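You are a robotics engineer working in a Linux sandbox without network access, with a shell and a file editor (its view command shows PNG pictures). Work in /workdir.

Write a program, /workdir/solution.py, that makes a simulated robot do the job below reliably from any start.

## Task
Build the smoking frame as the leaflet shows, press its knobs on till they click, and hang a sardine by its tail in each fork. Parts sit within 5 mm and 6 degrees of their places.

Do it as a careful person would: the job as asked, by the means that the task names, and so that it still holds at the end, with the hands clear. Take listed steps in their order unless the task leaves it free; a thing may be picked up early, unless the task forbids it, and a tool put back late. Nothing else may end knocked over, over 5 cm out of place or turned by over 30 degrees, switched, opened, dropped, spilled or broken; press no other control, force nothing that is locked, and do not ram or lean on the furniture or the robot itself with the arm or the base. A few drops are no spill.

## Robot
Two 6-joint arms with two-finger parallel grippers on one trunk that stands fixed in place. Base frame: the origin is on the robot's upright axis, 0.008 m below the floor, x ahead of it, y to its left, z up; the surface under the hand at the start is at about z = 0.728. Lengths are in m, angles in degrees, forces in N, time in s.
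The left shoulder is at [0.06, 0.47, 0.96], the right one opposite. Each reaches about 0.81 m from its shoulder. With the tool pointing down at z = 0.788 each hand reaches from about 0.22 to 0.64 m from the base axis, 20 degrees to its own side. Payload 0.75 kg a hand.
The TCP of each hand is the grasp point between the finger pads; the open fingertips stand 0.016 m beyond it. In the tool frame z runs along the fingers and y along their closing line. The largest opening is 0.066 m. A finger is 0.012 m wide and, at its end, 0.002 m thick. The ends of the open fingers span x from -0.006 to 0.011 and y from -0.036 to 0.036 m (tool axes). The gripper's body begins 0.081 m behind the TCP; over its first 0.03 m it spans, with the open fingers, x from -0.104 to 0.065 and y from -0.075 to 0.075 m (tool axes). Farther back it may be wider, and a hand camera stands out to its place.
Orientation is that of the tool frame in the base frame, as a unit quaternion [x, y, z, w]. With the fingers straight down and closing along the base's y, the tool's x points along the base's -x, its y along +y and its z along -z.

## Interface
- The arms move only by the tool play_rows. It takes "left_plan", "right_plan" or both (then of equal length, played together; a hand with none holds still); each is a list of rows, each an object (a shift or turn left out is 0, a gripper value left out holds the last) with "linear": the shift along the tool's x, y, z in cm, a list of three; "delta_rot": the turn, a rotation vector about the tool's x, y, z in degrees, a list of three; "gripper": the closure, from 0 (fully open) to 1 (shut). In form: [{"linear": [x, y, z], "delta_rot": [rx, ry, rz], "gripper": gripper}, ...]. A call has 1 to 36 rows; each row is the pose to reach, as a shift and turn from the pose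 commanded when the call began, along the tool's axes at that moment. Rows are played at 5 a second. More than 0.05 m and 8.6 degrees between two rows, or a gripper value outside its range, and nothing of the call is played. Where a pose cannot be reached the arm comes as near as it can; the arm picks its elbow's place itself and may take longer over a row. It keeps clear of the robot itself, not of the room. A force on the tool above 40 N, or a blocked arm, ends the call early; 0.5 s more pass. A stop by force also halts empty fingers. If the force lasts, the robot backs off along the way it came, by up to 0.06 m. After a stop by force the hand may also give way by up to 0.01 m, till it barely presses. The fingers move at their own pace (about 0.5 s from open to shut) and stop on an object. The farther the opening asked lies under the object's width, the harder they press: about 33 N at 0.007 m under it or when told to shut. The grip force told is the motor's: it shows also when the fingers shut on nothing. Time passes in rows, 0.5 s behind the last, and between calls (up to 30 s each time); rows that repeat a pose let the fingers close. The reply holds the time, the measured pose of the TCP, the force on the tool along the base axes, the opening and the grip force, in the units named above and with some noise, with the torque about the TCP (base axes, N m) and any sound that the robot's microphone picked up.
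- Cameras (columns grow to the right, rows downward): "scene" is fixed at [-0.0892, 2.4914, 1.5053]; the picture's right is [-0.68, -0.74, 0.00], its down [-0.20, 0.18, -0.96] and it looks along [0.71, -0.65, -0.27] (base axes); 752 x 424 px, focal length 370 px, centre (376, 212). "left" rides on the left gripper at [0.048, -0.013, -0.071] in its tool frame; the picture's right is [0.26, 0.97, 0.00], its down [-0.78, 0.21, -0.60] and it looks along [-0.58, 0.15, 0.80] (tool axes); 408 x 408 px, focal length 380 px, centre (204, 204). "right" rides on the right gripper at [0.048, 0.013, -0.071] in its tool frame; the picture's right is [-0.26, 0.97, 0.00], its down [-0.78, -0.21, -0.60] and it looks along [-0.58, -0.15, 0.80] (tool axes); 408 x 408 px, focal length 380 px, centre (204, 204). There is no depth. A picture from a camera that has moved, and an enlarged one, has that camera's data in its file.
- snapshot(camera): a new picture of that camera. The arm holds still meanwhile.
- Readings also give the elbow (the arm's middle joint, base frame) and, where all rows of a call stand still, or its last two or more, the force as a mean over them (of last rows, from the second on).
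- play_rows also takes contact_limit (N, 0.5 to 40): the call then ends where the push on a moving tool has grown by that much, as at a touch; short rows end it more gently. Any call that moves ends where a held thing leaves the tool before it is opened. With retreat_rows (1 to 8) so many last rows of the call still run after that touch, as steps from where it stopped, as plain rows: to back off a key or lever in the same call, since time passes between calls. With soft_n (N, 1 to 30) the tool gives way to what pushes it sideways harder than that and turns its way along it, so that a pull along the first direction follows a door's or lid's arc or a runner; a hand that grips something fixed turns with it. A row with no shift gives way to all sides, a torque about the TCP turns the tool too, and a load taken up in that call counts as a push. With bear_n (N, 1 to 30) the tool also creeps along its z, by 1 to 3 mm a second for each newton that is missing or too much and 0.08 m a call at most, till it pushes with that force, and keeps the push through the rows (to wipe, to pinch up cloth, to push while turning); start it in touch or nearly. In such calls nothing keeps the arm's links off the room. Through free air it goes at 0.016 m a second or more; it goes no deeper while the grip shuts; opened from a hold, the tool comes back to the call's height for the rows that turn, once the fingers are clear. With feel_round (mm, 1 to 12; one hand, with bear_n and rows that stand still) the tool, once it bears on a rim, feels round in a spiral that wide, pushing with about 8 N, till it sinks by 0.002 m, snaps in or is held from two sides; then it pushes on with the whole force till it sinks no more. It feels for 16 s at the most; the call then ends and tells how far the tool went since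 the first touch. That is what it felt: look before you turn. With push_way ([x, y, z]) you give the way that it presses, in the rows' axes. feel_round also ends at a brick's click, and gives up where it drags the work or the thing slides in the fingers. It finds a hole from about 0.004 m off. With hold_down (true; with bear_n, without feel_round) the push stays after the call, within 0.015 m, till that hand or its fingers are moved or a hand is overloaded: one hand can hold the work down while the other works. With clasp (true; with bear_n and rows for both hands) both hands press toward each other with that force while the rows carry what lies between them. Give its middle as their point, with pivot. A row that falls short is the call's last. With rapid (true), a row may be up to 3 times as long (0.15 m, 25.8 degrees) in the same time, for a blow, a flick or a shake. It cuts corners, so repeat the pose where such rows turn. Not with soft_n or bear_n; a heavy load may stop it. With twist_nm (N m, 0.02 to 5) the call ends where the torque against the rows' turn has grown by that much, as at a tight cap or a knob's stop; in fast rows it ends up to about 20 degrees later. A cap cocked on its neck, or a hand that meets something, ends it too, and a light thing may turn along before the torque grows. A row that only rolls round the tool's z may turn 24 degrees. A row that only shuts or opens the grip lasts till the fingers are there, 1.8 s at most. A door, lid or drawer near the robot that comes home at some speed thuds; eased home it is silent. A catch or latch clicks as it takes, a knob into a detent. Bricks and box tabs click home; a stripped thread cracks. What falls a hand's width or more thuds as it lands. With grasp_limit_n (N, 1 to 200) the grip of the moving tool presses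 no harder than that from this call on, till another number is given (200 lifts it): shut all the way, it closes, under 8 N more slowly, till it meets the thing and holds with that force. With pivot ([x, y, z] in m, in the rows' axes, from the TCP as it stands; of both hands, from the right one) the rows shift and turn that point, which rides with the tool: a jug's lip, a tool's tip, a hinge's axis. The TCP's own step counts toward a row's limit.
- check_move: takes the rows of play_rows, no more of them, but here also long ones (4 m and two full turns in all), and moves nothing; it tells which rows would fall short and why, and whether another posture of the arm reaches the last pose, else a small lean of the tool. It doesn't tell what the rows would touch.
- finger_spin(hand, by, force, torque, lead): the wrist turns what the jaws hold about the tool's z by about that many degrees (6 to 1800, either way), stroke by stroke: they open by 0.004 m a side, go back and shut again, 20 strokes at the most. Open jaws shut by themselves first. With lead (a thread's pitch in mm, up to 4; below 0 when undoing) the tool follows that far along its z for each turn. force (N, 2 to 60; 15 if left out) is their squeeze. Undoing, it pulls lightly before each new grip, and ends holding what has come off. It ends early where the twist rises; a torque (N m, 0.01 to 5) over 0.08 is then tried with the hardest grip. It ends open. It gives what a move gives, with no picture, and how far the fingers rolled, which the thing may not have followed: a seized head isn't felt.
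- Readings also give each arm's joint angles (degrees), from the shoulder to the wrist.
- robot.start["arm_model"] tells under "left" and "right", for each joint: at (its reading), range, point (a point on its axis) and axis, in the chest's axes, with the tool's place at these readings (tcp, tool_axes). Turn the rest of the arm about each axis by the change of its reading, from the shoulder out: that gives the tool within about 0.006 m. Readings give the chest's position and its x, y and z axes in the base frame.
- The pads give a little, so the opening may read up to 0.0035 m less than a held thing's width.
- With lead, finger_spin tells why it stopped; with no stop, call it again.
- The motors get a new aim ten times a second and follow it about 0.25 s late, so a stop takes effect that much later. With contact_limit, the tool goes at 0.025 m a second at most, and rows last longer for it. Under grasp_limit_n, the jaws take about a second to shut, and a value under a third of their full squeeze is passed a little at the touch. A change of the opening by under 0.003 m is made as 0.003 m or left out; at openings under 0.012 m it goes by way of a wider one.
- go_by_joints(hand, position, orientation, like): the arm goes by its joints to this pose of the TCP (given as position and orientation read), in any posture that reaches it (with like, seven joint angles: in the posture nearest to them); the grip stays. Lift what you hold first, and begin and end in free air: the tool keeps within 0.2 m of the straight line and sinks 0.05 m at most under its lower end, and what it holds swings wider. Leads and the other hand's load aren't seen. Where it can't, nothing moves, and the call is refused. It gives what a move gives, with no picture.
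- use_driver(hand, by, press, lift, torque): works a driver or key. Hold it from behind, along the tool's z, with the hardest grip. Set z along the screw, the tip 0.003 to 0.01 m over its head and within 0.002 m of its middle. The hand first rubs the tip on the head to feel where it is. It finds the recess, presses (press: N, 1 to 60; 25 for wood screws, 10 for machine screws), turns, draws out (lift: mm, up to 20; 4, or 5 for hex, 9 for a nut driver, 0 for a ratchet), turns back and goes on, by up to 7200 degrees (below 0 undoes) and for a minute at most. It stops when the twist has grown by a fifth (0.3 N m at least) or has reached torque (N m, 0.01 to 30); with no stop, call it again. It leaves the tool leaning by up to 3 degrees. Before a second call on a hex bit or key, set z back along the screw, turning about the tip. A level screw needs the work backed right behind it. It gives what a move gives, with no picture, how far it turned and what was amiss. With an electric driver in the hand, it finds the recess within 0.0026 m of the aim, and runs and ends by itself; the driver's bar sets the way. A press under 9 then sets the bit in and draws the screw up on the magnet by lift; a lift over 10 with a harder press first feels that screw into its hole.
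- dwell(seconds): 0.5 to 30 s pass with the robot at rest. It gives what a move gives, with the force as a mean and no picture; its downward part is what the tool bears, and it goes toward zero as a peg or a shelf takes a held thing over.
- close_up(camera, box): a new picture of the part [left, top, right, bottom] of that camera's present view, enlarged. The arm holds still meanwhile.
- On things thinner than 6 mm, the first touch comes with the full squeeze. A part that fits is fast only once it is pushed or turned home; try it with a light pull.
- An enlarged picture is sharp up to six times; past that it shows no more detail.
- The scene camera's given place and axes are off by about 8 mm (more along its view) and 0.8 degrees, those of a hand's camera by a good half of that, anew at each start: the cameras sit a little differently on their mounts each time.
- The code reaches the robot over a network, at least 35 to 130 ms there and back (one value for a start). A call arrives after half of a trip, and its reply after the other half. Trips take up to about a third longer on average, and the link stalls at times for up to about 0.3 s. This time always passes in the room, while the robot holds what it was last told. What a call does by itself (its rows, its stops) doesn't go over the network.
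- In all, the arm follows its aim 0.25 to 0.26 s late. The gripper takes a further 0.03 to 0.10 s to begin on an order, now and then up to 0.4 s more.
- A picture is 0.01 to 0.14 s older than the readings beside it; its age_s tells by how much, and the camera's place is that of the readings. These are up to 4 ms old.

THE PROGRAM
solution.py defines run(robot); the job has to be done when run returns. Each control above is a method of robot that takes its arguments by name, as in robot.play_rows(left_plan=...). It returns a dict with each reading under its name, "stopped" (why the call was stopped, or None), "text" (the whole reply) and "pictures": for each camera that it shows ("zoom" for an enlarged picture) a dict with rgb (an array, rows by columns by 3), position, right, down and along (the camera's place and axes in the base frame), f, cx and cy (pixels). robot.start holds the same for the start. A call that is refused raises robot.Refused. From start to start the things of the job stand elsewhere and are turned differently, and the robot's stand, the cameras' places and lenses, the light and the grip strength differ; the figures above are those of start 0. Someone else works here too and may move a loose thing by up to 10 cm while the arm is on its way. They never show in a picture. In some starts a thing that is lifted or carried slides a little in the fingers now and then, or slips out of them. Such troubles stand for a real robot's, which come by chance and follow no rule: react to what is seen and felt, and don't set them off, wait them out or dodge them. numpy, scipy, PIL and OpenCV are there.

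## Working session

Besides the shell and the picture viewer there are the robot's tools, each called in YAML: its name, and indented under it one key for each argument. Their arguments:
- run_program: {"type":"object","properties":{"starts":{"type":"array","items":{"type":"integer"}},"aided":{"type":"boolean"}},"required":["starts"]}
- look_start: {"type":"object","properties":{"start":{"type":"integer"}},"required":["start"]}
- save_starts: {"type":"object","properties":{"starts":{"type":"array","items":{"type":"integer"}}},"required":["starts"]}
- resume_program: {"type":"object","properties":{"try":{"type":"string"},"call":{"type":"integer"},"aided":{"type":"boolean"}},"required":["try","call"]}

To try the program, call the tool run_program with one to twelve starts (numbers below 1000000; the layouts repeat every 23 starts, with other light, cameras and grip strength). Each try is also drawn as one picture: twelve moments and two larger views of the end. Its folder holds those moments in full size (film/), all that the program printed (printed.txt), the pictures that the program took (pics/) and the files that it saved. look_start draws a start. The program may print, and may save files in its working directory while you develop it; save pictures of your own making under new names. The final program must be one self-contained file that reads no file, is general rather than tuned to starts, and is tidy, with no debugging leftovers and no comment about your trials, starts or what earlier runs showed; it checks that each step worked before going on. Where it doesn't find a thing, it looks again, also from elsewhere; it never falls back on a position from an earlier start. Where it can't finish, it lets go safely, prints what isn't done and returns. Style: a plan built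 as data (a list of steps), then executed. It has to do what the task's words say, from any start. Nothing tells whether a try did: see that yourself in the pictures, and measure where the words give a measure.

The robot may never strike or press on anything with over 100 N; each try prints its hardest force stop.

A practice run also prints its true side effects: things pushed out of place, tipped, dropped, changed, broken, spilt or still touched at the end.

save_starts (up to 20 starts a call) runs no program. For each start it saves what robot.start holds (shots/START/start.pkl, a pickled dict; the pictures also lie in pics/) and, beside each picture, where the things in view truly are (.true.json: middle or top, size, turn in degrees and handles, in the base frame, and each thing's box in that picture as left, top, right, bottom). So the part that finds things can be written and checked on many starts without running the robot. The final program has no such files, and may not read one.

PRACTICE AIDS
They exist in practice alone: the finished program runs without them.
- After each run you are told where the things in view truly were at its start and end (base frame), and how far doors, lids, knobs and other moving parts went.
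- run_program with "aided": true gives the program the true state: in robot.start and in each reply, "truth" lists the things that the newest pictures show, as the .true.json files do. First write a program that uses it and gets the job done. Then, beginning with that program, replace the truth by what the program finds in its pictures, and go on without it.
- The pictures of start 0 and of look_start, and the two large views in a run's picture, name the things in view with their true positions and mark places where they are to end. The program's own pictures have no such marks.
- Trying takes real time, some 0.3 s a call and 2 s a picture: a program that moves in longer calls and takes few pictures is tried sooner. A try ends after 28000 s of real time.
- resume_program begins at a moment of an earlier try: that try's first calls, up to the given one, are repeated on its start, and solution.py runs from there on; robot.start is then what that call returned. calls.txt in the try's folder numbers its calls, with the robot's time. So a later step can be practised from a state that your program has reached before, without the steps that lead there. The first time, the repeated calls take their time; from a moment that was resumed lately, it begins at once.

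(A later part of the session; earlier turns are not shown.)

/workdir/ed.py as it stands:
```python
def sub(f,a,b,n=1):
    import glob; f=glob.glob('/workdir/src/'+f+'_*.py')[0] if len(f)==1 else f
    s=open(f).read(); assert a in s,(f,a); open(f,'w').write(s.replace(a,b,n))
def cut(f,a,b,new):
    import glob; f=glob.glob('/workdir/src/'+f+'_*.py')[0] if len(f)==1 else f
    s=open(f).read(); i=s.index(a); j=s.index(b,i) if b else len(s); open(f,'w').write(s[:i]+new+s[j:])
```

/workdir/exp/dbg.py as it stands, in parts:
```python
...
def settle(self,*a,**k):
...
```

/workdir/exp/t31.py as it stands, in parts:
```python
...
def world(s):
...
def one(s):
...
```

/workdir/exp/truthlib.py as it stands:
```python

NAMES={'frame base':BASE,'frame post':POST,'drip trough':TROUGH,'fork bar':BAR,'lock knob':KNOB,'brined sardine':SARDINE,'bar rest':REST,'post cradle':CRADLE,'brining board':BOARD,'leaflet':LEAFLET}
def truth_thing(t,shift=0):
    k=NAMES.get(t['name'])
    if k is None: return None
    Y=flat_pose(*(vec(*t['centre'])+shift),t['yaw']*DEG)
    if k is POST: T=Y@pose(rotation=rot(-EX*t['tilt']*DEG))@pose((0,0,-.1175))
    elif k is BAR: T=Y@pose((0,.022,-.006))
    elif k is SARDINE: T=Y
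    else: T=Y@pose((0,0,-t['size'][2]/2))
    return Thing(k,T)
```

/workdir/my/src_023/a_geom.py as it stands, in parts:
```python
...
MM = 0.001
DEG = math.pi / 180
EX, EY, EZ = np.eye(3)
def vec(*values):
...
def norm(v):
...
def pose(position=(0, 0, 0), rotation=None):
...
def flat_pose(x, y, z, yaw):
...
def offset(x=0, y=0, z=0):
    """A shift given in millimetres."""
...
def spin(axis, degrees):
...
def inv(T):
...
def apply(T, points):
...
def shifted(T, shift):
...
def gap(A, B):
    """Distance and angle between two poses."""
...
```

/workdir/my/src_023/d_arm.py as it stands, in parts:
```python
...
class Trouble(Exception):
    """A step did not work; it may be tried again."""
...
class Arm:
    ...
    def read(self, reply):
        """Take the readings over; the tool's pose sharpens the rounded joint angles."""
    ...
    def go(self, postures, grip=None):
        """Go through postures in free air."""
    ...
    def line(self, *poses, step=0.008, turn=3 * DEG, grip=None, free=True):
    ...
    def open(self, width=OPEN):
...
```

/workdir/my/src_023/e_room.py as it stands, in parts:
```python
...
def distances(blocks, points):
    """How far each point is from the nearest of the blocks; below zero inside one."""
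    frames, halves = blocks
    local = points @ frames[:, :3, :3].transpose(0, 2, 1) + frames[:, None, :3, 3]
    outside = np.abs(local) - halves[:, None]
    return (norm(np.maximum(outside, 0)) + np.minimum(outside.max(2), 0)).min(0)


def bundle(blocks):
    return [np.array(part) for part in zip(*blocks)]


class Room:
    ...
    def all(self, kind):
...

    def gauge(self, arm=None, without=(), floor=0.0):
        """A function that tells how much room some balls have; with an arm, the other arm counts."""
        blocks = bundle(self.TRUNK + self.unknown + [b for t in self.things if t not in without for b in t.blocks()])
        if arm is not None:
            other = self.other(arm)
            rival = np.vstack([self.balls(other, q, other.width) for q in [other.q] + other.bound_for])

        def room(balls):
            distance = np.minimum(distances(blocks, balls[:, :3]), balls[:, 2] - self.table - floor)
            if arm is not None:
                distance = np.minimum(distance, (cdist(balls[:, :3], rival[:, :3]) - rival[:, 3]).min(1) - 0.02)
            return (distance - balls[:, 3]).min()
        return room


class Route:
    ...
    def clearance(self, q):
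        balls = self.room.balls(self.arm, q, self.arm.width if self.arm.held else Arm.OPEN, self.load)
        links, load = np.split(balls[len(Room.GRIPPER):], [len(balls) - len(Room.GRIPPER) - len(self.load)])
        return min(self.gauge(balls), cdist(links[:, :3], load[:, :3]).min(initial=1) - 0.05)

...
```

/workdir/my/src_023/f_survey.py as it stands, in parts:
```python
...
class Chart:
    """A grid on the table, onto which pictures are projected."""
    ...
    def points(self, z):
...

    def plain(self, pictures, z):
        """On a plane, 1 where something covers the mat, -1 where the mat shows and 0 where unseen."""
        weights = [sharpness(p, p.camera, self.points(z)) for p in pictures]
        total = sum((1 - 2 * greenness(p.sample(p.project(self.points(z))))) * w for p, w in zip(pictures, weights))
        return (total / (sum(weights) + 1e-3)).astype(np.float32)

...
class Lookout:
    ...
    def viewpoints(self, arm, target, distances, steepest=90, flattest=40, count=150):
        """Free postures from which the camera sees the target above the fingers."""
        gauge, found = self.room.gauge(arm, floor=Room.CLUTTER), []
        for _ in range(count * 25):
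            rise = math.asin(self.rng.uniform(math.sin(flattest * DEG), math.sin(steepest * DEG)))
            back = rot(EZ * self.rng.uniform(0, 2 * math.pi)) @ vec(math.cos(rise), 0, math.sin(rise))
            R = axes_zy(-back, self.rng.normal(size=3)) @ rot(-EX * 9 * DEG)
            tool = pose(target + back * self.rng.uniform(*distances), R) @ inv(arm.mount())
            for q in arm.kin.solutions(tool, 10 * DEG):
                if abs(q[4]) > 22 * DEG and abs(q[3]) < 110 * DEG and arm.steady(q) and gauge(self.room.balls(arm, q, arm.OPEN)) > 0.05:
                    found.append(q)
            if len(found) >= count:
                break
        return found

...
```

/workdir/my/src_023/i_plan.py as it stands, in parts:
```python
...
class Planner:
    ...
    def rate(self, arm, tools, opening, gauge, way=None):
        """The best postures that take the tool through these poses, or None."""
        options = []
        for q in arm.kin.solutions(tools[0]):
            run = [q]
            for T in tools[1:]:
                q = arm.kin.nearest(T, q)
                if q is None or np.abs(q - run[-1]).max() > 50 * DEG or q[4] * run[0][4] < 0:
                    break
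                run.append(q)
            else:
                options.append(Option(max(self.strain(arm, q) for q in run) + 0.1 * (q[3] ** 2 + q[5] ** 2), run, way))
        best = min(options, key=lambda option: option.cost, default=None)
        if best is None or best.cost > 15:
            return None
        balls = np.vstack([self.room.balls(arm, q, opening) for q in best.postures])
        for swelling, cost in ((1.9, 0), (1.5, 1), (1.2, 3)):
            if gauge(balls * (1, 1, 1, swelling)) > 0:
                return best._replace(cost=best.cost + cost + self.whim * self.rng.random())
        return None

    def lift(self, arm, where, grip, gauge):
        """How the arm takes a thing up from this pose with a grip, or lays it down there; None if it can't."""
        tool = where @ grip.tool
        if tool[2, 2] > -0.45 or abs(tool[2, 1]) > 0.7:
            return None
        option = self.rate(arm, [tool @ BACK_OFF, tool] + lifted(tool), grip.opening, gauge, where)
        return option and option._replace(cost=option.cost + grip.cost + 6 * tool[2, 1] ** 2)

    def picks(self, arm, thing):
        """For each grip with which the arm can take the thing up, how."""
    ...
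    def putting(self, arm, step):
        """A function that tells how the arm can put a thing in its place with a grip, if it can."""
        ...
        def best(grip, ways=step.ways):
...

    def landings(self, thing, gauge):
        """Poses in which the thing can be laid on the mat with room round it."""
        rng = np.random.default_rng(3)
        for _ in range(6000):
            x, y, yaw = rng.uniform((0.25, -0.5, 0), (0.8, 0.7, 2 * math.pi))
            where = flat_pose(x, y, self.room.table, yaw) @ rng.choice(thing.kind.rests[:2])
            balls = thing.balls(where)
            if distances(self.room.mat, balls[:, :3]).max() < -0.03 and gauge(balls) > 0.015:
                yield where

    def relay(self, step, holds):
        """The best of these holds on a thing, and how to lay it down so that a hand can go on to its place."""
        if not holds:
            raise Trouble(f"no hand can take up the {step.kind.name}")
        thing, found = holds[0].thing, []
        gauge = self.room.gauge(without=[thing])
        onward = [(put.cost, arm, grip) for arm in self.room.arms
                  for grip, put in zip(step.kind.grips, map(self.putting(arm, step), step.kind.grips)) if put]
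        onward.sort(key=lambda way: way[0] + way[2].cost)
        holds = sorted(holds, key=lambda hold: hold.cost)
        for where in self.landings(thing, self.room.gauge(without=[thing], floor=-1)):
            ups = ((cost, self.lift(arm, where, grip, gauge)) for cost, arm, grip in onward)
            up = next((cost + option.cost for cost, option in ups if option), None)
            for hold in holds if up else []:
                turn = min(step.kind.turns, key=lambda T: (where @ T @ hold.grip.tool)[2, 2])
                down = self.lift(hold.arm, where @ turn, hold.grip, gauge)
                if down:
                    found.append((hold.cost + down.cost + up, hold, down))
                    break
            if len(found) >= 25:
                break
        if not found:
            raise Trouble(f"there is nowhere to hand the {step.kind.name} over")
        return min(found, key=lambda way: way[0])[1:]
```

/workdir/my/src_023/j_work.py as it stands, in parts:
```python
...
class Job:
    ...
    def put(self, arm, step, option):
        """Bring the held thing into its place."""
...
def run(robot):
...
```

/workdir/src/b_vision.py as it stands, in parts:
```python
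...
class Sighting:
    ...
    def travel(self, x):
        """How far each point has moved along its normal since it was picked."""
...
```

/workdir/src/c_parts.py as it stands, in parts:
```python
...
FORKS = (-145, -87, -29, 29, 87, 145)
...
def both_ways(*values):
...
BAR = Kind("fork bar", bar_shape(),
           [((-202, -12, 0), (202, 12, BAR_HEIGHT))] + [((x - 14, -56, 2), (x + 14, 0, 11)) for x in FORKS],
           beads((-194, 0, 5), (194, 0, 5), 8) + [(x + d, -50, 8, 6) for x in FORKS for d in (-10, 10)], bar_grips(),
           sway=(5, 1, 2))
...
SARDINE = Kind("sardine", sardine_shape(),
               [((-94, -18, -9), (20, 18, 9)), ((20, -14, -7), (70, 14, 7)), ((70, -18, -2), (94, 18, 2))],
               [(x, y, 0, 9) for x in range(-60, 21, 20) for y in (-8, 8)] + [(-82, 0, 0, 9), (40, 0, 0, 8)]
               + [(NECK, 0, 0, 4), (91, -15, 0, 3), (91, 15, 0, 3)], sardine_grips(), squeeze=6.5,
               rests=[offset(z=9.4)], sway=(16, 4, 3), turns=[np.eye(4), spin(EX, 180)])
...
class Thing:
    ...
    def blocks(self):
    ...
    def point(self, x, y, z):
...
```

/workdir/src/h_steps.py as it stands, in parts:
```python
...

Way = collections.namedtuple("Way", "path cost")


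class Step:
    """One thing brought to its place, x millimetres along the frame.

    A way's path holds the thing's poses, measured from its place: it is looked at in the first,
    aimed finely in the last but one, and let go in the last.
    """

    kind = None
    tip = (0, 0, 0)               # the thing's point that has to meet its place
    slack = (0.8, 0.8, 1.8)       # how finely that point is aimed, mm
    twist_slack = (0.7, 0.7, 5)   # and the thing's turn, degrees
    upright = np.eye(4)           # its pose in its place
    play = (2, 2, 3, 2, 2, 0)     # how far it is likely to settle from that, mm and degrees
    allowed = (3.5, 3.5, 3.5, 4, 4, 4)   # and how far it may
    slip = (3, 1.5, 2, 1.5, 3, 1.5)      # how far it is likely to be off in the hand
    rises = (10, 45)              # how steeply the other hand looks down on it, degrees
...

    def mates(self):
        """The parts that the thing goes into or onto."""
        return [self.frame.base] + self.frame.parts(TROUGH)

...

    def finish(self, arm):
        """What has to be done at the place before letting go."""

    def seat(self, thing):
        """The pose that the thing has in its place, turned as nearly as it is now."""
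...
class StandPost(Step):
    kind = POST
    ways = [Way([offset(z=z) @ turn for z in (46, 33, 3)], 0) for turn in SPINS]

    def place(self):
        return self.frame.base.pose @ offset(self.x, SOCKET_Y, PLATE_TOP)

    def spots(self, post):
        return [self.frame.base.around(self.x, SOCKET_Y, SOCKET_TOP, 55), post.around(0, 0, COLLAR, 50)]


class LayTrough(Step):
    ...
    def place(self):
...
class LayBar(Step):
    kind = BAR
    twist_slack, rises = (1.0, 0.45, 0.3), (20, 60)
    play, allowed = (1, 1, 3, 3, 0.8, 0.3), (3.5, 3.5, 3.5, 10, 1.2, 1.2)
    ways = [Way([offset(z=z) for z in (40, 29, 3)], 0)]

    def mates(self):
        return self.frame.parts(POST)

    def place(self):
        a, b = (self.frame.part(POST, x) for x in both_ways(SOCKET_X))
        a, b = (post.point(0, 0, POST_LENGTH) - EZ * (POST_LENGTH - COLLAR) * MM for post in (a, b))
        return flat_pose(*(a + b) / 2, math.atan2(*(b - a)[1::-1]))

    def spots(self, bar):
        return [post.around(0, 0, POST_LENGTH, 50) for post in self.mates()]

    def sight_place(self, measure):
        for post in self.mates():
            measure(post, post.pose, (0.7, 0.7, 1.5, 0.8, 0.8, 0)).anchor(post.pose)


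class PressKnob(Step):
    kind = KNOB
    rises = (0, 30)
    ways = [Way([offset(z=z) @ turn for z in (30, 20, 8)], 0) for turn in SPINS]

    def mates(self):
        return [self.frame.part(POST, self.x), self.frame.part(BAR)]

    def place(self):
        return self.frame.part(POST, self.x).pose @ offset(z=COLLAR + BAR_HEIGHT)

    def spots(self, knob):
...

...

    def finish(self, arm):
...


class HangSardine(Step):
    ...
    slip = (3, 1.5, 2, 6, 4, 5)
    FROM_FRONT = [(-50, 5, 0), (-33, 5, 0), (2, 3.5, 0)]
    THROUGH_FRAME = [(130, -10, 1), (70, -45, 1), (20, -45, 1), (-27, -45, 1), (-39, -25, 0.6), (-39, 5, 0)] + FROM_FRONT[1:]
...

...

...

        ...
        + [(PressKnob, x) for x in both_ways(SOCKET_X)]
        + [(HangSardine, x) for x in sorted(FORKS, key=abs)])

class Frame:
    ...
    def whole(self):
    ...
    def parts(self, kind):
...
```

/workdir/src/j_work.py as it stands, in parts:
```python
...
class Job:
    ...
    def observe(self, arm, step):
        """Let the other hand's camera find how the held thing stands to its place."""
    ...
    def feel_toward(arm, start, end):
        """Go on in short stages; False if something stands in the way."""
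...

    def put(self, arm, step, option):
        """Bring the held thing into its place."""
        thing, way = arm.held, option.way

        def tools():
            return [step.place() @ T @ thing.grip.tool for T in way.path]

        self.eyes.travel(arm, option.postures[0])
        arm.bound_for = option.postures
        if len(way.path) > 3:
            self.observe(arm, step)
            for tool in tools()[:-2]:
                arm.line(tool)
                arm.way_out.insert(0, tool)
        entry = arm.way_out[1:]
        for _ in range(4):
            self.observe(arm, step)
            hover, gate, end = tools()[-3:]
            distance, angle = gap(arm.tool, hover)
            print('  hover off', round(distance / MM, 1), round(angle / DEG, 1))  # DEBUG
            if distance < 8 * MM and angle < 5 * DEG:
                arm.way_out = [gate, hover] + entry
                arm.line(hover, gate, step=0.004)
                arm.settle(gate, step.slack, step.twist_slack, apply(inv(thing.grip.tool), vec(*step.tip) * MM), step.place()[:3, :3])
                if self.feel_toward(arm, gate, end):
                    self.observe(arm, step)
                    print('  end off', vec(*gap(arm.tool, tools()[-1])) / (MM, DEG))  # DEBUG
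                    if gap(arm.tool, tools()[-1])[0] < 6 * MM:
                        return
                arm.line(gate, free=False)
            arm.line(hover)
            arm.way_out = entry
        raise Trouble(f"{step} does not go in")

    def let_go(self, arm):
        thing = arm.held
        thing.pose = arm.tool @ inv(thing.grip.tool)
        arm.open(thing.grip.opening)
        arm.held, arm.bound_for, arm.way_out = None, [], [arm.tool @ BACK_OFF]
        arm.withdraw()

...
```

View /workdir/my/b.png

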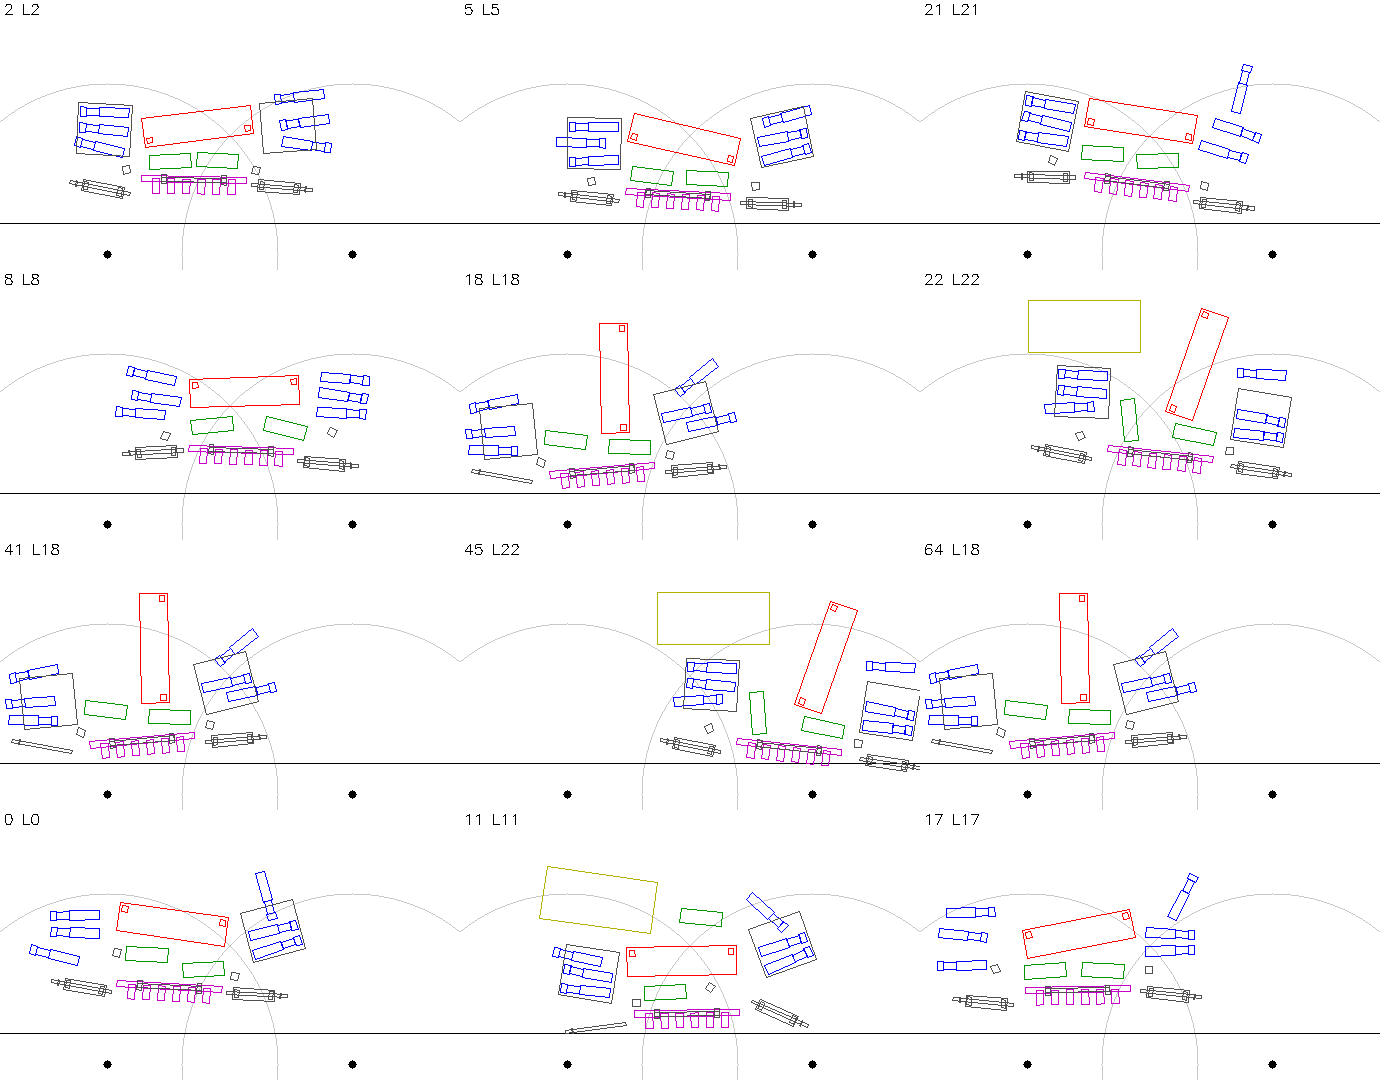

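```bash
cd /workdir && cat > /tmp/e.py <<'E'
from ed import *
sub('h','''Way = collections.namedtuple("Way", "path cost")

''','''class Way:
    """A thing's poses, measured from its place.

    The entry leads to the three poses of the core: the thing is looked at in the first, aimed finely
    in the second, and is in its place in the third. The close eases it into the pose in which it is let go.
    """

    def __init__(self, core, cost=0.0, entry=(), close=()):
        self.entry, self.core, self.close, self.cost = entry, core, close, cost
        self.path = [*entry, *core, *close]


def hanging_ways(hanging):
    """A sardine's ways into a fork: from the fork's side, or tail first through the frame and back."""
    ways = []
    for turn, yaw in itertools.product(SARDINE.turns, both_ways(0, 12, 22)):
        def poses(pitch, *points):
            return [offset(y=y, z=z) @ spin(EZ, yaw) @ spin(EX, pitch) @ hanging @ turn for y, z in points]
        core, close = ((-42, 5), (-33, 5), (2, 3.5)), poses(0, (2, 3.5), (2, 0.5))
        ways += [Way(poses(0, *core), (yaw / 12) ** 2, close=close),
                 Way(poses(22, *core), (yaw / 12) ** 2 + 5, poses(22, (100, -25), (65, -40), (-42, -40)), close)]
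    return ways

''')
cut('h','''    """One thing brought to its place''','    kind = None','''    """One thing brought to its place, x millimetres along the frame."""

''')
sub('h','[offset(z=z) @ turn for z in (46, 33, 3)], 0)','[offset(z=z) @ turn for z in (46, 33, 3)])')
sub('h','[offset(z=z) for z in (40, 29, 3)], 0)','[offset(z=z) for z in (40, 29, 3)])')
sub('h','for z in (30, 20, 8)], 0)','for z in (30, 20, 8)])')
cut('h','    FROM_FRONT =','    def mates(self):\n        return self.frame.parts(BAR)','    ways = hanging_ways(upright)\n\n')
sub('h','''
    def finish(self, arm):
        arm.line(shifted(arm.tool, -3 * MM * EZ), step=0.002, free=False)
''','')
sub('h','sorted(FORKS, key=abs)]','sorted(FORKS, key=abs, reverse=True)]')
cut('j','    def put(','    def let_go','''    def put(self, arm, step, option):
        """Bring the held thing into its place."""
        thing, way = arm.held, option.way

        def tools(poses):
            return [step.place() @ T @ thing.grip.tool for T in poses]

        self.eyes.travel(arm, option.postures[0])
        arm.bound_for = option.postures
        self.observe(arm, step)
        if np.any(vec(*gap(arm.tool, tools(way.path)[0])) > (15 * MM, 10 * DEG)):
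            raise Trouble("it has shifted in the hand")
        entry = tools(way.entry)
        if entry:
            for tool in entry + tools(way.core)[:1]:
                arm.line(tool)
                arm.way_out.insert(0, tool)
            self.observe(arm, step)
        for _ in range(4):
            hover, gate, end = tools(way.core)
            distance, angle = gap(arm.tool, hover)
            print('  hover off', round(distance / MM, 1), round(angle / DEG, 1))  # DEBUG
            if distance < 8 * MM and angle < 6 * DEG:
                arm.way_out = [gate, hover] + entry[::-1]
                arm.line(hover, gate, step=0.004)
                arm.settle(gate, step.slack, step.twist_slack, apply(inv(thing.grip.tool), vec(*step.tip) * MM), step.place()[:3, :3])
                if self.feel_toward(arm, gate, end):
                    self.observe(arm, step)
                    miss = norm(thing.point(*step.tip) - apply(step.place() @ way.core[-1], vec(*step.tip) * MM))
                    print('  end off', round(miss / MM, 1), vec(*gap(arm.tool, tools(way.core)[-1])) / (MM, DEG))  # DEBUG
                    if miss < 6 * MM:
                        break
                arm.line(gate, free=False)
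            arm.line(hover)
            arm.way_out = entry[::-1]
            self.observe(arm, step)
        else:
            raise Trouble("it does not go in")
        if way.close:
            arm.line(*tools(way.close), step=0.003, turn=2 * DEG, free=False)

''')
E
python3 /tmp/e.py; time python3 exp/t31.py 2 5 21 25
```

```text
  2 L2  0.55 +0.12   97 r1  l1  l4  l2  l2  r1  l0  rel rel l0  l0  l5  PIK 85s
  5 L5  0.50 +0.02   77 r1  l1  r5  l3  l3  r0  l1  r7  l5  r7  l5  l5  rel 86s
 21 L21 0.57 +0.03   81 r2  l1  r9  l5  REL r1  l1  rel l9  r11 l5  l6  rel 62s
 25 L2  0.55 -0.03   97 r1  l1  r4  l7  REL r1  l1  rel rel rel rel rel PIK 81s
real	2m47.360s
user	5m1.904s
sys	0m0.213s
```

```bash
cd /workdir && cat > /tmp/e.py <<'E'
from ed import *
cut('i','    def landings(','    def relay(','''    def landings(self, thing):
        """Poses in which the thing can be laid on the mat with room round it, the nearer ones first."""
        room, rng, chart = self.room, np.random.default_rng(3), Chart((0.1, -1.1), (1.1, 1.1), 0.005)
        free = np.minimum(chart.distances(room.blocks([thing]), room.table + 0.01), -chart.distances(room.mat, room.table) - 0.01)
        spots = rng.uniform((0.25, -0.7, 0), (0.75, 0.7, 2 * math.pi), (60000, 3))
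        found = []
        for rest in thing.kind.rests[:2]:
            x, y, _, radius = thing.balls(rest).T
            balls = (spots[:, :1] + 1j * spots[:, 1:2]) + (x + 1j * y) * np.exp(1j * spots[:, 2:])
            fits = spots[(chart.at(free, np.dstack([balls.real, balls.imag])) - radius).min(1) > 0.015]
            _, unlike = np.unique((fits / (0.03, 0.04, 20 * DEG)).round(), axis=0, return_index=True)
            found += [flat_pose(x, y, room.table, yaw) @ rest for x, y, yaw in fits[unlike]]
        return sorted(found, key=lambda where: norm(where[:2, 3] - (0.3, 0)) + 0.15 * rng.random())

''')
sub('i','self.landings(thing, self.room.gauge(without=[thing], floor=-1))','self.landings(thing)')
sub('e','''    def gauge(self, arm=None''','''    def blocks(self, without):
        return bundle(self.TRUNK + self.unknown + [b for t in self.things if t not in without for b in t.blocks()])

    def gauge(self, arm=None''')
sub('e','blocks = bundle(self.TRUNK + self.unknown + [b for t in self.things if t not in without for b in t.blocks()])\n        if arm','blocks = self.blocks(without)\n        if arm')
sub('f','''    def plain(self''','''    def at(self, values, xy):
        """The values of the cells nearest to these points."""
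        cells = np.clip(np.round((xy - self.low) / self.cell).astype(int), 0, np.subtract(values.shape, 1))
        return values[cells[..., 0], cells[..., 1]]

    def plain(self''')
E
python3 /tmp/e.py; cat > /tmp/p.py <<'E'
exec(open('/workdir/exp/t31.py').read().split("if __name__")[0])
import cProfile,pstats
cProfile.run('print(one(25))','/tmp/prof');pstats.Stats('/tmp/prof').sort_stats('cumtime').print_stats(22)
E
python3 /tmp/p.py | cut -c1-150 | grep -v '^$'
```

```text
 25 L2  0.55 -0.03   97 r1  l1  r4  l7  REL r1  l1  rel rel rel rel rel PIK 94s
Mon Jan  4 02:53:28 2027    /tmp/prof
         29148349 function calls (29148347 primitive calls) in 94.213 seconds
   Ordered by: cumulative time
   List reduced from 294 to 22 due to restriction <22>
   ncalls  tottime  percall  cumtime  percall filename:lineno(function)
        1    0.000    0.000   94.226   94.226 {built-in method builtins.exec}
        1    0.000    0.000   94.226   94.226 <string>:1(<module>)
        1    0.001    0.001   94.225   94.225 <string>:14(one)
       13    0.002    0.000   92.237    7.095 /workdir/src/i_plan.py:92(choose)
   100908    0.905    0.000   87.322    0.001 /workdir/src/i_plan.py:28(rate)
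     4993    1.555    0.000   75.824    0.015 /workdir/src/i_plan.py:67(best)
       13    0.015    0.001   65.354    5.027 /workdir/src/i_plan.py:79(table)
    32192   13.777    0.000   54.299    0.002 /workdir/src/e_room.py:27(distances)
    32180    0.266    0.000   50.988    0.002 /workdir/src/e_room.py:82(room)
  1713870   40.197    0.000   40.197    0.000 {method 'reduce' of 'numpy.ufunc' objects}
   176621    0.092    0.000   27.403    0.000 {method 'max' of 'numpy.ndarray' objects}
       11    0.028    0.003   25.538    2.322 /workdir/src/i_plan.py:121(relay)
    57590    0.178    0.000   13.952    0.000 /workdir/src/i_plan.py:49(lift)
   634199    0.179    0.000   13.525    0.000 {built-in method builtins.max}
   221655    5.167    0.000   13.505    0.000 /workdir/src/a_geom.py:148(chain)
   168396    0.068    0.000   13.346    0.000 /workdir/src/i_plan.py:39(<genexpr>)
   144813    0.255    0.000   13.278    0.000 /workdir/src/i_plan.py:22(strain)
    40381    0.089    0.000   13.125    0.000 /workdir/src/a_geom.py:29(norm)
   144813    0.102    0.000   12.170    0.000 /workdir/src/d_arm.py:101(steady)
   144817    2.797    0.000   12.069    0.000 /workdir/src/d_arm.py:69(weight)
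```

```bash
cd /workdir && grep -n "gauge(" src/*.py | grep -v "room.gauge\|def gauge" | cut -c1-170; cat > /tmp/e.py <<'E'
from ed import *
cut('e','    local = points @ frames','def bundle','''    x, y, z = (np.abs(frames[:, k, :3] @ points.T + frames[:, k, 3:]) - halves[:, k, None] for k in range(3))
    outside = np.maximum(x, 0) ** 2 + np.maximum(y, 0) ** 2 + np.maximum(z, 0) ** 2
    return np.sqrt(outside.min(0)) + np.minimum(np.maximum(np.maximum(x, y), z).min(0), 0)


''')
sub('e','            return (distance - balls[:, 3]).min()\n','            return distance - balls[:, 3]\n')
sub('e','how much room some balls have','how much room each of some balls has')
sub('e','min(self.gauge(balls), ','min(self.gauge(balls).min(), ')
sub('f','gauge(self.room.balls(arm, q, arm.OPEN)) > 0.05','gauge(self.room.balls(arm, q, arm.OPEN)).min() > 0.05')
cut('i','        for swelling, cost in','    def lift(','''        swelling = (gauge(balls) / balls[:, 3]).min()
        if swelling < 0.15:
            return None
        return best._replace(cost=best.cost + 5 * max(1 - swelling, 0) ** 2 + self.whim * self.rng.random())

''')
E
python3 /tmp/e.py; (python3 exp/t31.py > my/sweep1.txt 2>&1 &) ; sleep 560; cat my/sweep1.txt
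```

```text
src/e_room.py:107:        return min(self.gauge(balls), cdist(links[:, :3], load[:, :3]).min(initial=1) - 0.05)
src/f_survey.py:144:                if abs(q[4]) > 22 * DEG and abs(q[3]) < 110 * DEG and arm.steady(q) and gauge(self.room.balls(arm, q, arm.OPEN)) > 0.05:
src/i_plan.py:45:            if gauge(balls * (1, 1, 1, swelling)) > 0:
  0 L0  0.60 +0.22  -98 l1  r2  l1  l3  l2  l1  l2  l0  rel l0  rel l2  PIK 15s
 23 L0  0.58 -0.13  -98 l1  r1  r5  r1  r3  l3  r1  l2  r2  rel r1  rel r1  19s
 46 L0  0.58 -0.13  -98 l1  r1  r5  r1  r4  l3  r1  l2  r2  rel r1  rel r1  18s
 69 L0  0.58 -0.13  -98 l1  r1  r5  r1  r4  l3  r1  l2  r2  rel r1  rel r1  18s
  1 L1  0.54 +0.07  -90 l1  r1  l1  r4  l3  l1  r1  l1  r2  l1  r1  l1  r5  19s
 24 L1  0.54 +0.07  -90 l1  r1  l1  r4  l3  l1  r1  l1  r2  l1  r1  l1  r5  19s
 47 L1  0.62 -0.24  -90 r0  REL r4  r2  r2  rel r1  r0  r1  rel rel PIK PIK 23s
 70 L1  0.54 +0.07  -90 l1  r1  l1  r4  l3  l1  r1  l1  r2  l1  r1  l1  r5  17s
  2 L2  0.55 +0.12   97 r1  l1  l4  l2  l2  r1  l0  rel rel l0  l0  l4  PIK 25s
 25 L2  0.55 -0.03   97 r1  l1  r4  l7  REL r1  l1  rel rel rel rel rel PIK 25s
 48 L2  0.56 +0.22   97 r1  l1  l2  l1  l1  l2  l0  rel rel l4  l0  l4  PIK 23s
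 71 L2  0.55 -0.03   97 r1  l1  r4  l7  REL r1  l1  rel rel rel rel rel PIK 25s
  3 L3  0.57 -0.05  -92 l1  r1  l6  r2  r4  l2  r1  l1  r1  l1  r1  PIK PIK 10s
 26 L3  0.59 +0.34  -92 l0  l1  l1  l1  l2  l1  l2  l1  l0  rel PIK PIK PIK 10s
 49 L3  0.53 -0.00  -92 l1  r1  l2  r2  REL l1  r1  l1  r1  l1  r1  l1  PIK 15s
 72 L3  0.53 -0.00  -92 l1  r1  l2  r2  REL l1  r1  l1  r1  l1  r1  l1  PIK 16s
  4 L4  0.54 -0.07  -96 l1  r1  l5  r1  r3  l1  r1  l1  r1  l1  r1  PIK PIK 17s
 27 L4  0.54 -0.07  -96 l1  r1  l5  r1  r3  l1  r1  l1  r1  l1  r1  PIK PIK 17s
 50 L4  0.54 -0.07  -96 l1  r1  l5  r1  r3  l1  r1  l1  r1  l1  r1  PIK PIK 17s
 73 L4  0.58 -0.08  -96 l1  r1  l7  r2  r3  l2  r1  l1  r1  l3  r1  PIK PIK 13s
  5 L5  0.50 +0.02   77 r1  l1  r4  l3  l3  r0  l1  r7  l5  r7  l4  l4  rel 32s
 28 L5  0.56 +0.17   77 r1  l1  l3  l2  l1  r1  l1  rel rel l0  l0  l4  PIK 30s
 51 L5  0.61 +0.12   77 r1  l1  l8  l4  l4  r1  l1  rel rel l1  l0  PIK PIK 26s
 74 L5  0.50 +0.02   77 r1  l1  r4  l3  l3  r0  l1  r7  l5  r7  l4  l4  rel 32s
  6 L6  0.57 +0.00  -87 l1  r1  l3  r4  REL l1  r1  l1  r1  l1  r1  l2  rel 17s
 29 L6  0.57 +0.00  -87 l1  r1  l3  r4  REL l1  r1  l1  r1  l1  r1  l2  rel 15s
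 52 L6  0.57 +0.00  -87 l1  r1  l3  r4  REL l1  r1  l1  r1  l1  r1  l2  rel 15s
 75 L6  0.58 -0.25  -87 l3  r0  r2  r1  r2  r2  r1  rel rel r0  r1  rel PIK 18s
  7 L7  0.48 -0.09  -83 l2  r1  r2  r0  r2  l1  r1  l1  r0  l2  r1  rel r1  25s
 30 L7  0.48 -0.09  -83 l2  r1  r2  r0  r2  l1  r1  l1  r0  l2  r1  rel r1  26s
 53 L7  0.48 -0.09  -83 l2  r1  r2  r0  r2  l1  r1  l1  r0  l2  r1  rel r1  25s
 76 L7  0.48 -0.09  -83 l2  r1  r2  r0  r2  l1  r1  l1  r0  l2  r1  rel r1  25s
  8 L8  0.57 -0.06  -88 l1  r1  l5  r2  r12 l1  r1  l1  r1  l2  r1  r0  PIK 17s
 31 L8  0.57 -0.06  -88 l1  r1  l5  r2  r12 l1  r1  l1  r1  l2  r1  r1  PIK 17s
 54 L8  0.52 -0.01  -88 l1  r2  l2  r2  REL l1  r1  l1  r1  l1  r1  l1  r1  23s
 77 L8  0.52 -0.01  -88 l1  r1  l2  r2  REL l1  r1  l1  r1  l1  r1  l1  r1  24s
  9 L9  0.63 -0.08  -88 l1  r1  l13 r4  r6  l2  r1  l2  r1  rel PIK PIK PIK 10s
 32 L9  0.63 -0.08  -88 l1  r1  l13 r4  r6  l2  r1  l2  r1  rel PIK PIK PIK 9s
 55 L9  0.63 -0.08  -88 l1  r1  l13 r4  r6  l2  r1  l2  r1  rel rel PIK PIK 11s
 78 L9  0.63 -0.08  -88 l1  r1  l13 r4  r6  l2  r1  l2  r1  rel PIK PIK PIK 9s
 10 L10 0.61 -0.21  -87 l3  r1  r4  r2  r2  rel r1  rel r1  PIK PIK PIK PIK 10s
 33 L10 0.56 -0.06  -87 l1  r1  l5  r2  r4  l1  r1  l1  r1  l2  r1  rel PIK 14s
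 56 L10 0.56 -0.06  -87 l1  r1  l5  r2  r4  l1  r1  l1  r1  l2  r1  rel PIK 13s
 79 L10 0.56 -0.06  -87 l1  r1  l5  r2  r4  l1  r1  l1  r21 l2  r1  rel r1  19s
 11 L11 0.46 +0.03  -89 l3  r1  l0  PIK rel l1  r0  l1  r1  l1  r1  l1  r2  27s
 57 L11 0.61 +0.03  -89 l1  r1  l4  PIK l8  l1  r2  l1  r1  l1  rel PIK NON 9s
 80 L11 0.55 +0.38  -89 l0  l1  l1  PIK l1  l1  l1  rel l1  l0  l0  PIK PIK 19s
 12 L12 0.54 -0.02  -96 l1  r2  l3  r2  REL l1  r1  l1  r1  l1  r1  r2  PIK 16s
 35 L12 0.60 +0.03  -96 l1  r1  l4  r5  l10 l2  r2  l2  r1  l1  r2  PIK PIK 10s
 58 L12 0.54 -0.02  -96 l1  r1  l3  r2  REL l1  r1  l1  r1  l1  r1  r2  PIK 17s
 13 L13 0.51 -0.01  -97 l1  r1  l2  r2  r10 l1  r1  l2  r1  l1  r1  l1  r2  20s
 36 L13 0.51 -0.01  -97 l1  r1  l2  r2  r10 l1  r1  l1  r1  l1  r1  l2  r2  20s
 59 L13 0.58 -0.31  -97 r7  r0  r1  r1  r2  r2  r1  r0  rel r1  PIK PIK PIK 17s
 14 L14 0.55 +0.09  -92 l1  r1  l1  l5  l3  l1  r2  l1  r7  l1  r2  l2  rel 17s
 37 L14 0.50 -0.01  -92 l1  r1  l2  r1  r6  l1  r1  l1  r1  l1  r1  l1  r3  21s
 60 L14 0.50 -0.01  -92 l1  r1  l2  r1  r6  l1  r1  l1  r1  l1  r1  l1  r3  20s
 15 L15 0.53 -0.01  -83 l1  r1  l2  r3  REL l1  r1  l1  r1  l1  r1  l3  PIK 18s
 38 L15 0.53 -0.01  -83 l1  r1  l2  r3  REL l1  r1  l1  r1  l1  r1  l3  PIK 17s
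 61 L15 0.53 -0.01  -83 l1  r1  l2  r3  REL l1  r1  l1  r1  l1  r1  l3  PIK 17s
 16 L16 0.55 -0.01  -85 l1  r1  l3  r3  REL l1  r1  l1  r1  l1  rel PIK PIK 13s
```

```bash
cd /workdir && cat > exp/t41.py <<'E'
exec(open('/workdir/exp/t31.py').read().split("def one")[0])
for s in map(int,sys.argv[1:]):
    L,F,P=world(s);R=L.room
    for st in F.steps[:4]:
        th=[t for t in R.all(st.kind) if t not in F.whole()][0];st.thing=th;th.pose=st.seat(th)
    st=F.steps[4];bar=R.all(BAR)[0];print(s,bar.pose[:3,3].round(3),st.place()[:3,3].round(3),len(P.landings(bar)))
    for a in R.arms:
        pk=P.picks(a,bar);f=P.putting(a,st)
        for k,g in enumerate(BAR.grips):
            pt=f(g)
            if pt or (k in pk and abs(g.tool[2,2])<.9): print(a.side[0],((g.tool@[.0025,0,.010,1])[:2]*1000).round(0),g.tool[:3,2].round(2),int(g.tool[2,0]>0),'pick',k in pk and round(pk[k].cost,1),'put',pt and (round(float(pt.cost),1),(pt.postures[1]/DEG).round().tolist()))
print(a.kin.upper,a.kin.fore,a.kin.hand,a.kin.crank/DEG,a.kin.limits/DEG,a.kin.shoulder)
E
python3 exp/t41.py 49 6; tail -n +60 my/sweep1.txt
```

```text
49 [0.321 0.001 0.73 ] [ 0.557 -0.002  0.934] 344
l [-1.  0.] [ 0.64  0.   -0.77] 0 pick 1.6 put None
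l [-1.  0.] [ 0.64  0.   -0.77] 1 pick 1.5 put None
l [-0.  0.] [ 0.5   0.   -0.87] 0 pick 1.0 put None
l [-0.  0.] [ 0.5   0.   -0.87] 1 pick 1.2 put None
l [-29. -19.] [ 0.   -0.5  -0.87] 0 pick 4.1 put None
l [-29. -19.] [ 0.   -0.5  -0.87] 1 pick 4.4 put None
l [-29. -19.] [ 0.    0.67 -0.74] 1 pick False put (1.3, [52.0, 44.0, 48.0, -35.0, 63.0, -120.0])
l [-29. -19.] [ 0.    0.67 -0.74] 0 pick False put (1.2, [52.0, 45.0, 46.0, -35.0, 64.0, 59.0])
l [-29. -19.] [ 0.    0.81 -0.59] 1 pick False put (0.6, [55.0, 40.0, 61.0, -53.0, 53.0, -103.0])
l [-29. -19.] [ 0.    0.81 -0.59] 0 pick False put (0.6, [55.0, 41.0, 60.0, -53.0, 54.0, 75.0])
l [-29. -33.] [ 0.   -0.5  -0.87] 0 pick 4.8 put None
l [-29. -33.] [ 0.   -0.5  -0.87] 1 pick 4.6 put None
l [-29. -33.] [ 0.    0.67 -0.74] 1 pick False put (1.0, [54.0, 42.0, 52.0, -36.0, 62.0, -118.0])
l [-29. -33.] [ 0.    0.67 -0.74] 0 pick False put (0.8, [53.0, 42.0, 51.0, -36.0, 63.0, 61.0])
l [-29. -33.] [ 0.    0.81 -0.59] 1 pick False put (0.6, [56.0, 38.0, 64.0, -55.0, 53.0, -101.0])
l [-29. -33.] [ 0.    0.81 -0.59] 0 pick False put (0.5, [56.0, 39.0, 63.0, -54.0, 54.0, 78.0])
l [ 29. -19.] [ 0.    0.81 -0.59] 1 pick False put (9.7, [58.0, 56.0, 32.0, -48.0, 64.0, -113.0])
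l [ 29. -33.] [ 0.    0.81 -0.59] 1 pick False put (3.1, [59.0, 52.0, 39.0, -50.0, 63.0, -110.0])
l [ 29. -33.] [ 0.    0.81 -0.59] 0 pick False put (4.1, [59.0, 53.0, 37.0, -49.0, 64.0, 69.0])
r [0. 0.] [-0.5   0.   -0.87] 1 pick 1.6 put None
r [0. 0.] [-0.5   0.   -0.87] 0 pick 1.3 put None
r [1. 0.] [-0.64  0.   -0.77] 1 pick 2.0 put None
r [1. 0.] [-0.64  0.   -0.77] 0 pick 2.1 put None
r [ 29. -19.] [ 0.   -0.5  -0.87] 0 pick 3.0 put None
r [ 29. -19.] [ 0.   -0.5  -0.87] 1 pick 2.8 put None
r [ 29. -19.] [ 0.    0.67 -0.74] 1 pick False put (1.6, [53.0, 46.0, 45.0, -37.0, 67.0, -117.0])
r [ 29. -19.] [ 0.    0.67 -0.74] 0 pick False put (1.7, [53.0, 47.0, 43.0, -36.0, 68.0, 62.0])
r [ 29. -19.] [ 0.    0.81 -0.59] 1 pick False put (0.7, [56.0, 42.0, 58.0, -54.0, 58.0, -101.0])
r [ 29. -19.] [ 0.    0.81 -0.59] 0 pick False put (0.7, [55.0, 42.0, 57.0, -53.0, 58.0, 77.0])
r [ 29. -33.] [ 0.   -0.5  -0.87] 0 pick 4.4 put None
r [ 29. -33.] [ 0.   -0.5  -0.87] 1 pick 4.1 put None
r [ 29. -33.] [ 0.    0.67 -0.74] 1 pick False put (1.1, [54.0, 43.0, 49.0, -37.0, 66.0, -115.0])
r [ 29. -33.] [ 0.    0.67 -0.74] 0 pick False put (1.1, [54.0, 44.0, 47.0, -37.0, 67.0, 64.0])
r [ 29. -33.] [ 0.    0.81 -0.59] 1 pick False put (0.6, [57.0, 40.0, 61.0, -55.0, 58.0, -99.0])
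r [ 29. -33.] [ 0.    0.81 -0.59] 0 pick False put (0.6, [57.0, 40.0, 60.0, -54.0, 59.0, 80.0])
6 [ 0.365 -0.     0.739] [0.606 0.003 0.942] 277
l [-1.  0.] [ 0.64  0.   -0.77] 0 pick 1.5 put None
l [-1.  0.] [ 0.64  0.   -0.77] 1 pick 1.6 put None
l [-0.  0.] [ 0.5   0.   -0.87] 0 pick 0.9 put None
l [-0.  0.] [ 0.5   0.   -0.87] 1 pick 1.1 put None
l [-29. -19.] [ 0.    0.5  -0.87] 0 pick 1.8 put None
l [-29. -19.] [ 0.    0.67 -0.74] 0 pick 2.8 put None
l [-29. -19.] [ 0.    0.81 -0.59] 1 pick False put (3.0, [52.0, 51.0, 39.0, -49.0, 62.0, -112.0])
l [-29. -19.] [ 0.    0.81 -0.59] 0 pick False put (4.0, [51.0, 52.0, 37.0, -48.0, 63.0, 66.0])
l [-29. -33.] [ 0.    0.5  -0.87] 0 pick 3.6 put None
l [-29. -33.] [ 0.    0.81 -0.59] 1 pick False put (1.6, [53.0, 48.0, 44.0, -50.0, 61.0, -109.0])
l [-29. -33.] [ 0.    0.81 -0.59] 0 pick False put (1.8, [53.0, 49.0, 43.0, -49.0, 62.0, 69.0])
l [ 29. -19.] [ 0.    0.5  -0.87] 0 pick 2.0 put None
l [ 29. -19.] [ 0.    0.67 -0.74] 0 pick 3.0 put None
l [ 29. -33.] [ 0.    0.5  -0.87] 0 pick 3.8 put None
r [0. 0.] [-0.5   0.   -0.87] 1 pick 1.1 put None
r [0. 0.] [-0.5   0.   -0.87] 0 pick 0.8 put None
r [1. 0.] [-0.64  0.   -0.77] 1 pick 1.5 put None
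r [1. 0.] [-0.64  0.   -0.77] 0 pick 1.4 put None
r [-29. -19.] [ 0.    0.5  -0.87] 0 pick 1.9 put None
r [-29. -19.] [ 0.    0.67 -0.74] 0 pick 2.9 put None
r [-29. -33.] [ 0.    0.5  -0.87] 0 pick 3.7 put None
r [ 29. -19.] [ 0.    0.5  -0.87] 0 pick 1.8 put None
r [ 29. -19.] [ 0.    0.67 -0.74] 0 pick 2.7 put None
r [ 29. -19.] [ 0.    0.81 -0.59] 1 pick False put (1.5, [51.0, 48.0, 45.0, -47.0, 55.0, -115.0])
r [ 29. -19.] [ 0.    0.81 -0.59] 0 pick False put (1.6, [50.0, 49.0, 43.0, -46.0, 55.0, 63.0])
r [ 29. -33.] [ 0.    0.5  -0.87] 0 pick 3.6 put None
r [ 29. -33.] [ 0.    0.81 -0.59] 1 pick False put (1.0, [52.0, 45.0, 51.0, -49.0, 54.0, -112.0])
r [ 29. -33.] [ 0.    0.81 -0.59] 0 pick False put (1.0, [51.0, 46.0, 49.0, -48.0, 54.0, 66.0])
0.30585504736721275 0.29992747456676927 0.1996530991494998 11.2370938151996 [[-175.  175.]
 [-104.   70.]
 [   2.  178.]
 [-175.  175.]
 [-105.  126.]
 [-175.  175.]] [ 0.06 -0.47  0.96]
 16 L16 0.55 -0.01  -85 l1  r1  l3  r3  REL l1  r1  l1  r1  l1  rel PIK PIK 13s
 39 L16 0.49 +0.03  -85 l3  r1  l1  r2  l5  l1  r1  l1  r1  l1  r2  l1  PIK 19s
 62 L16 0.55 -0.01  -85 l1  r1  l2  r3  REL l1  r1  l1  r1  l1  rel PIK PIK 15s
```

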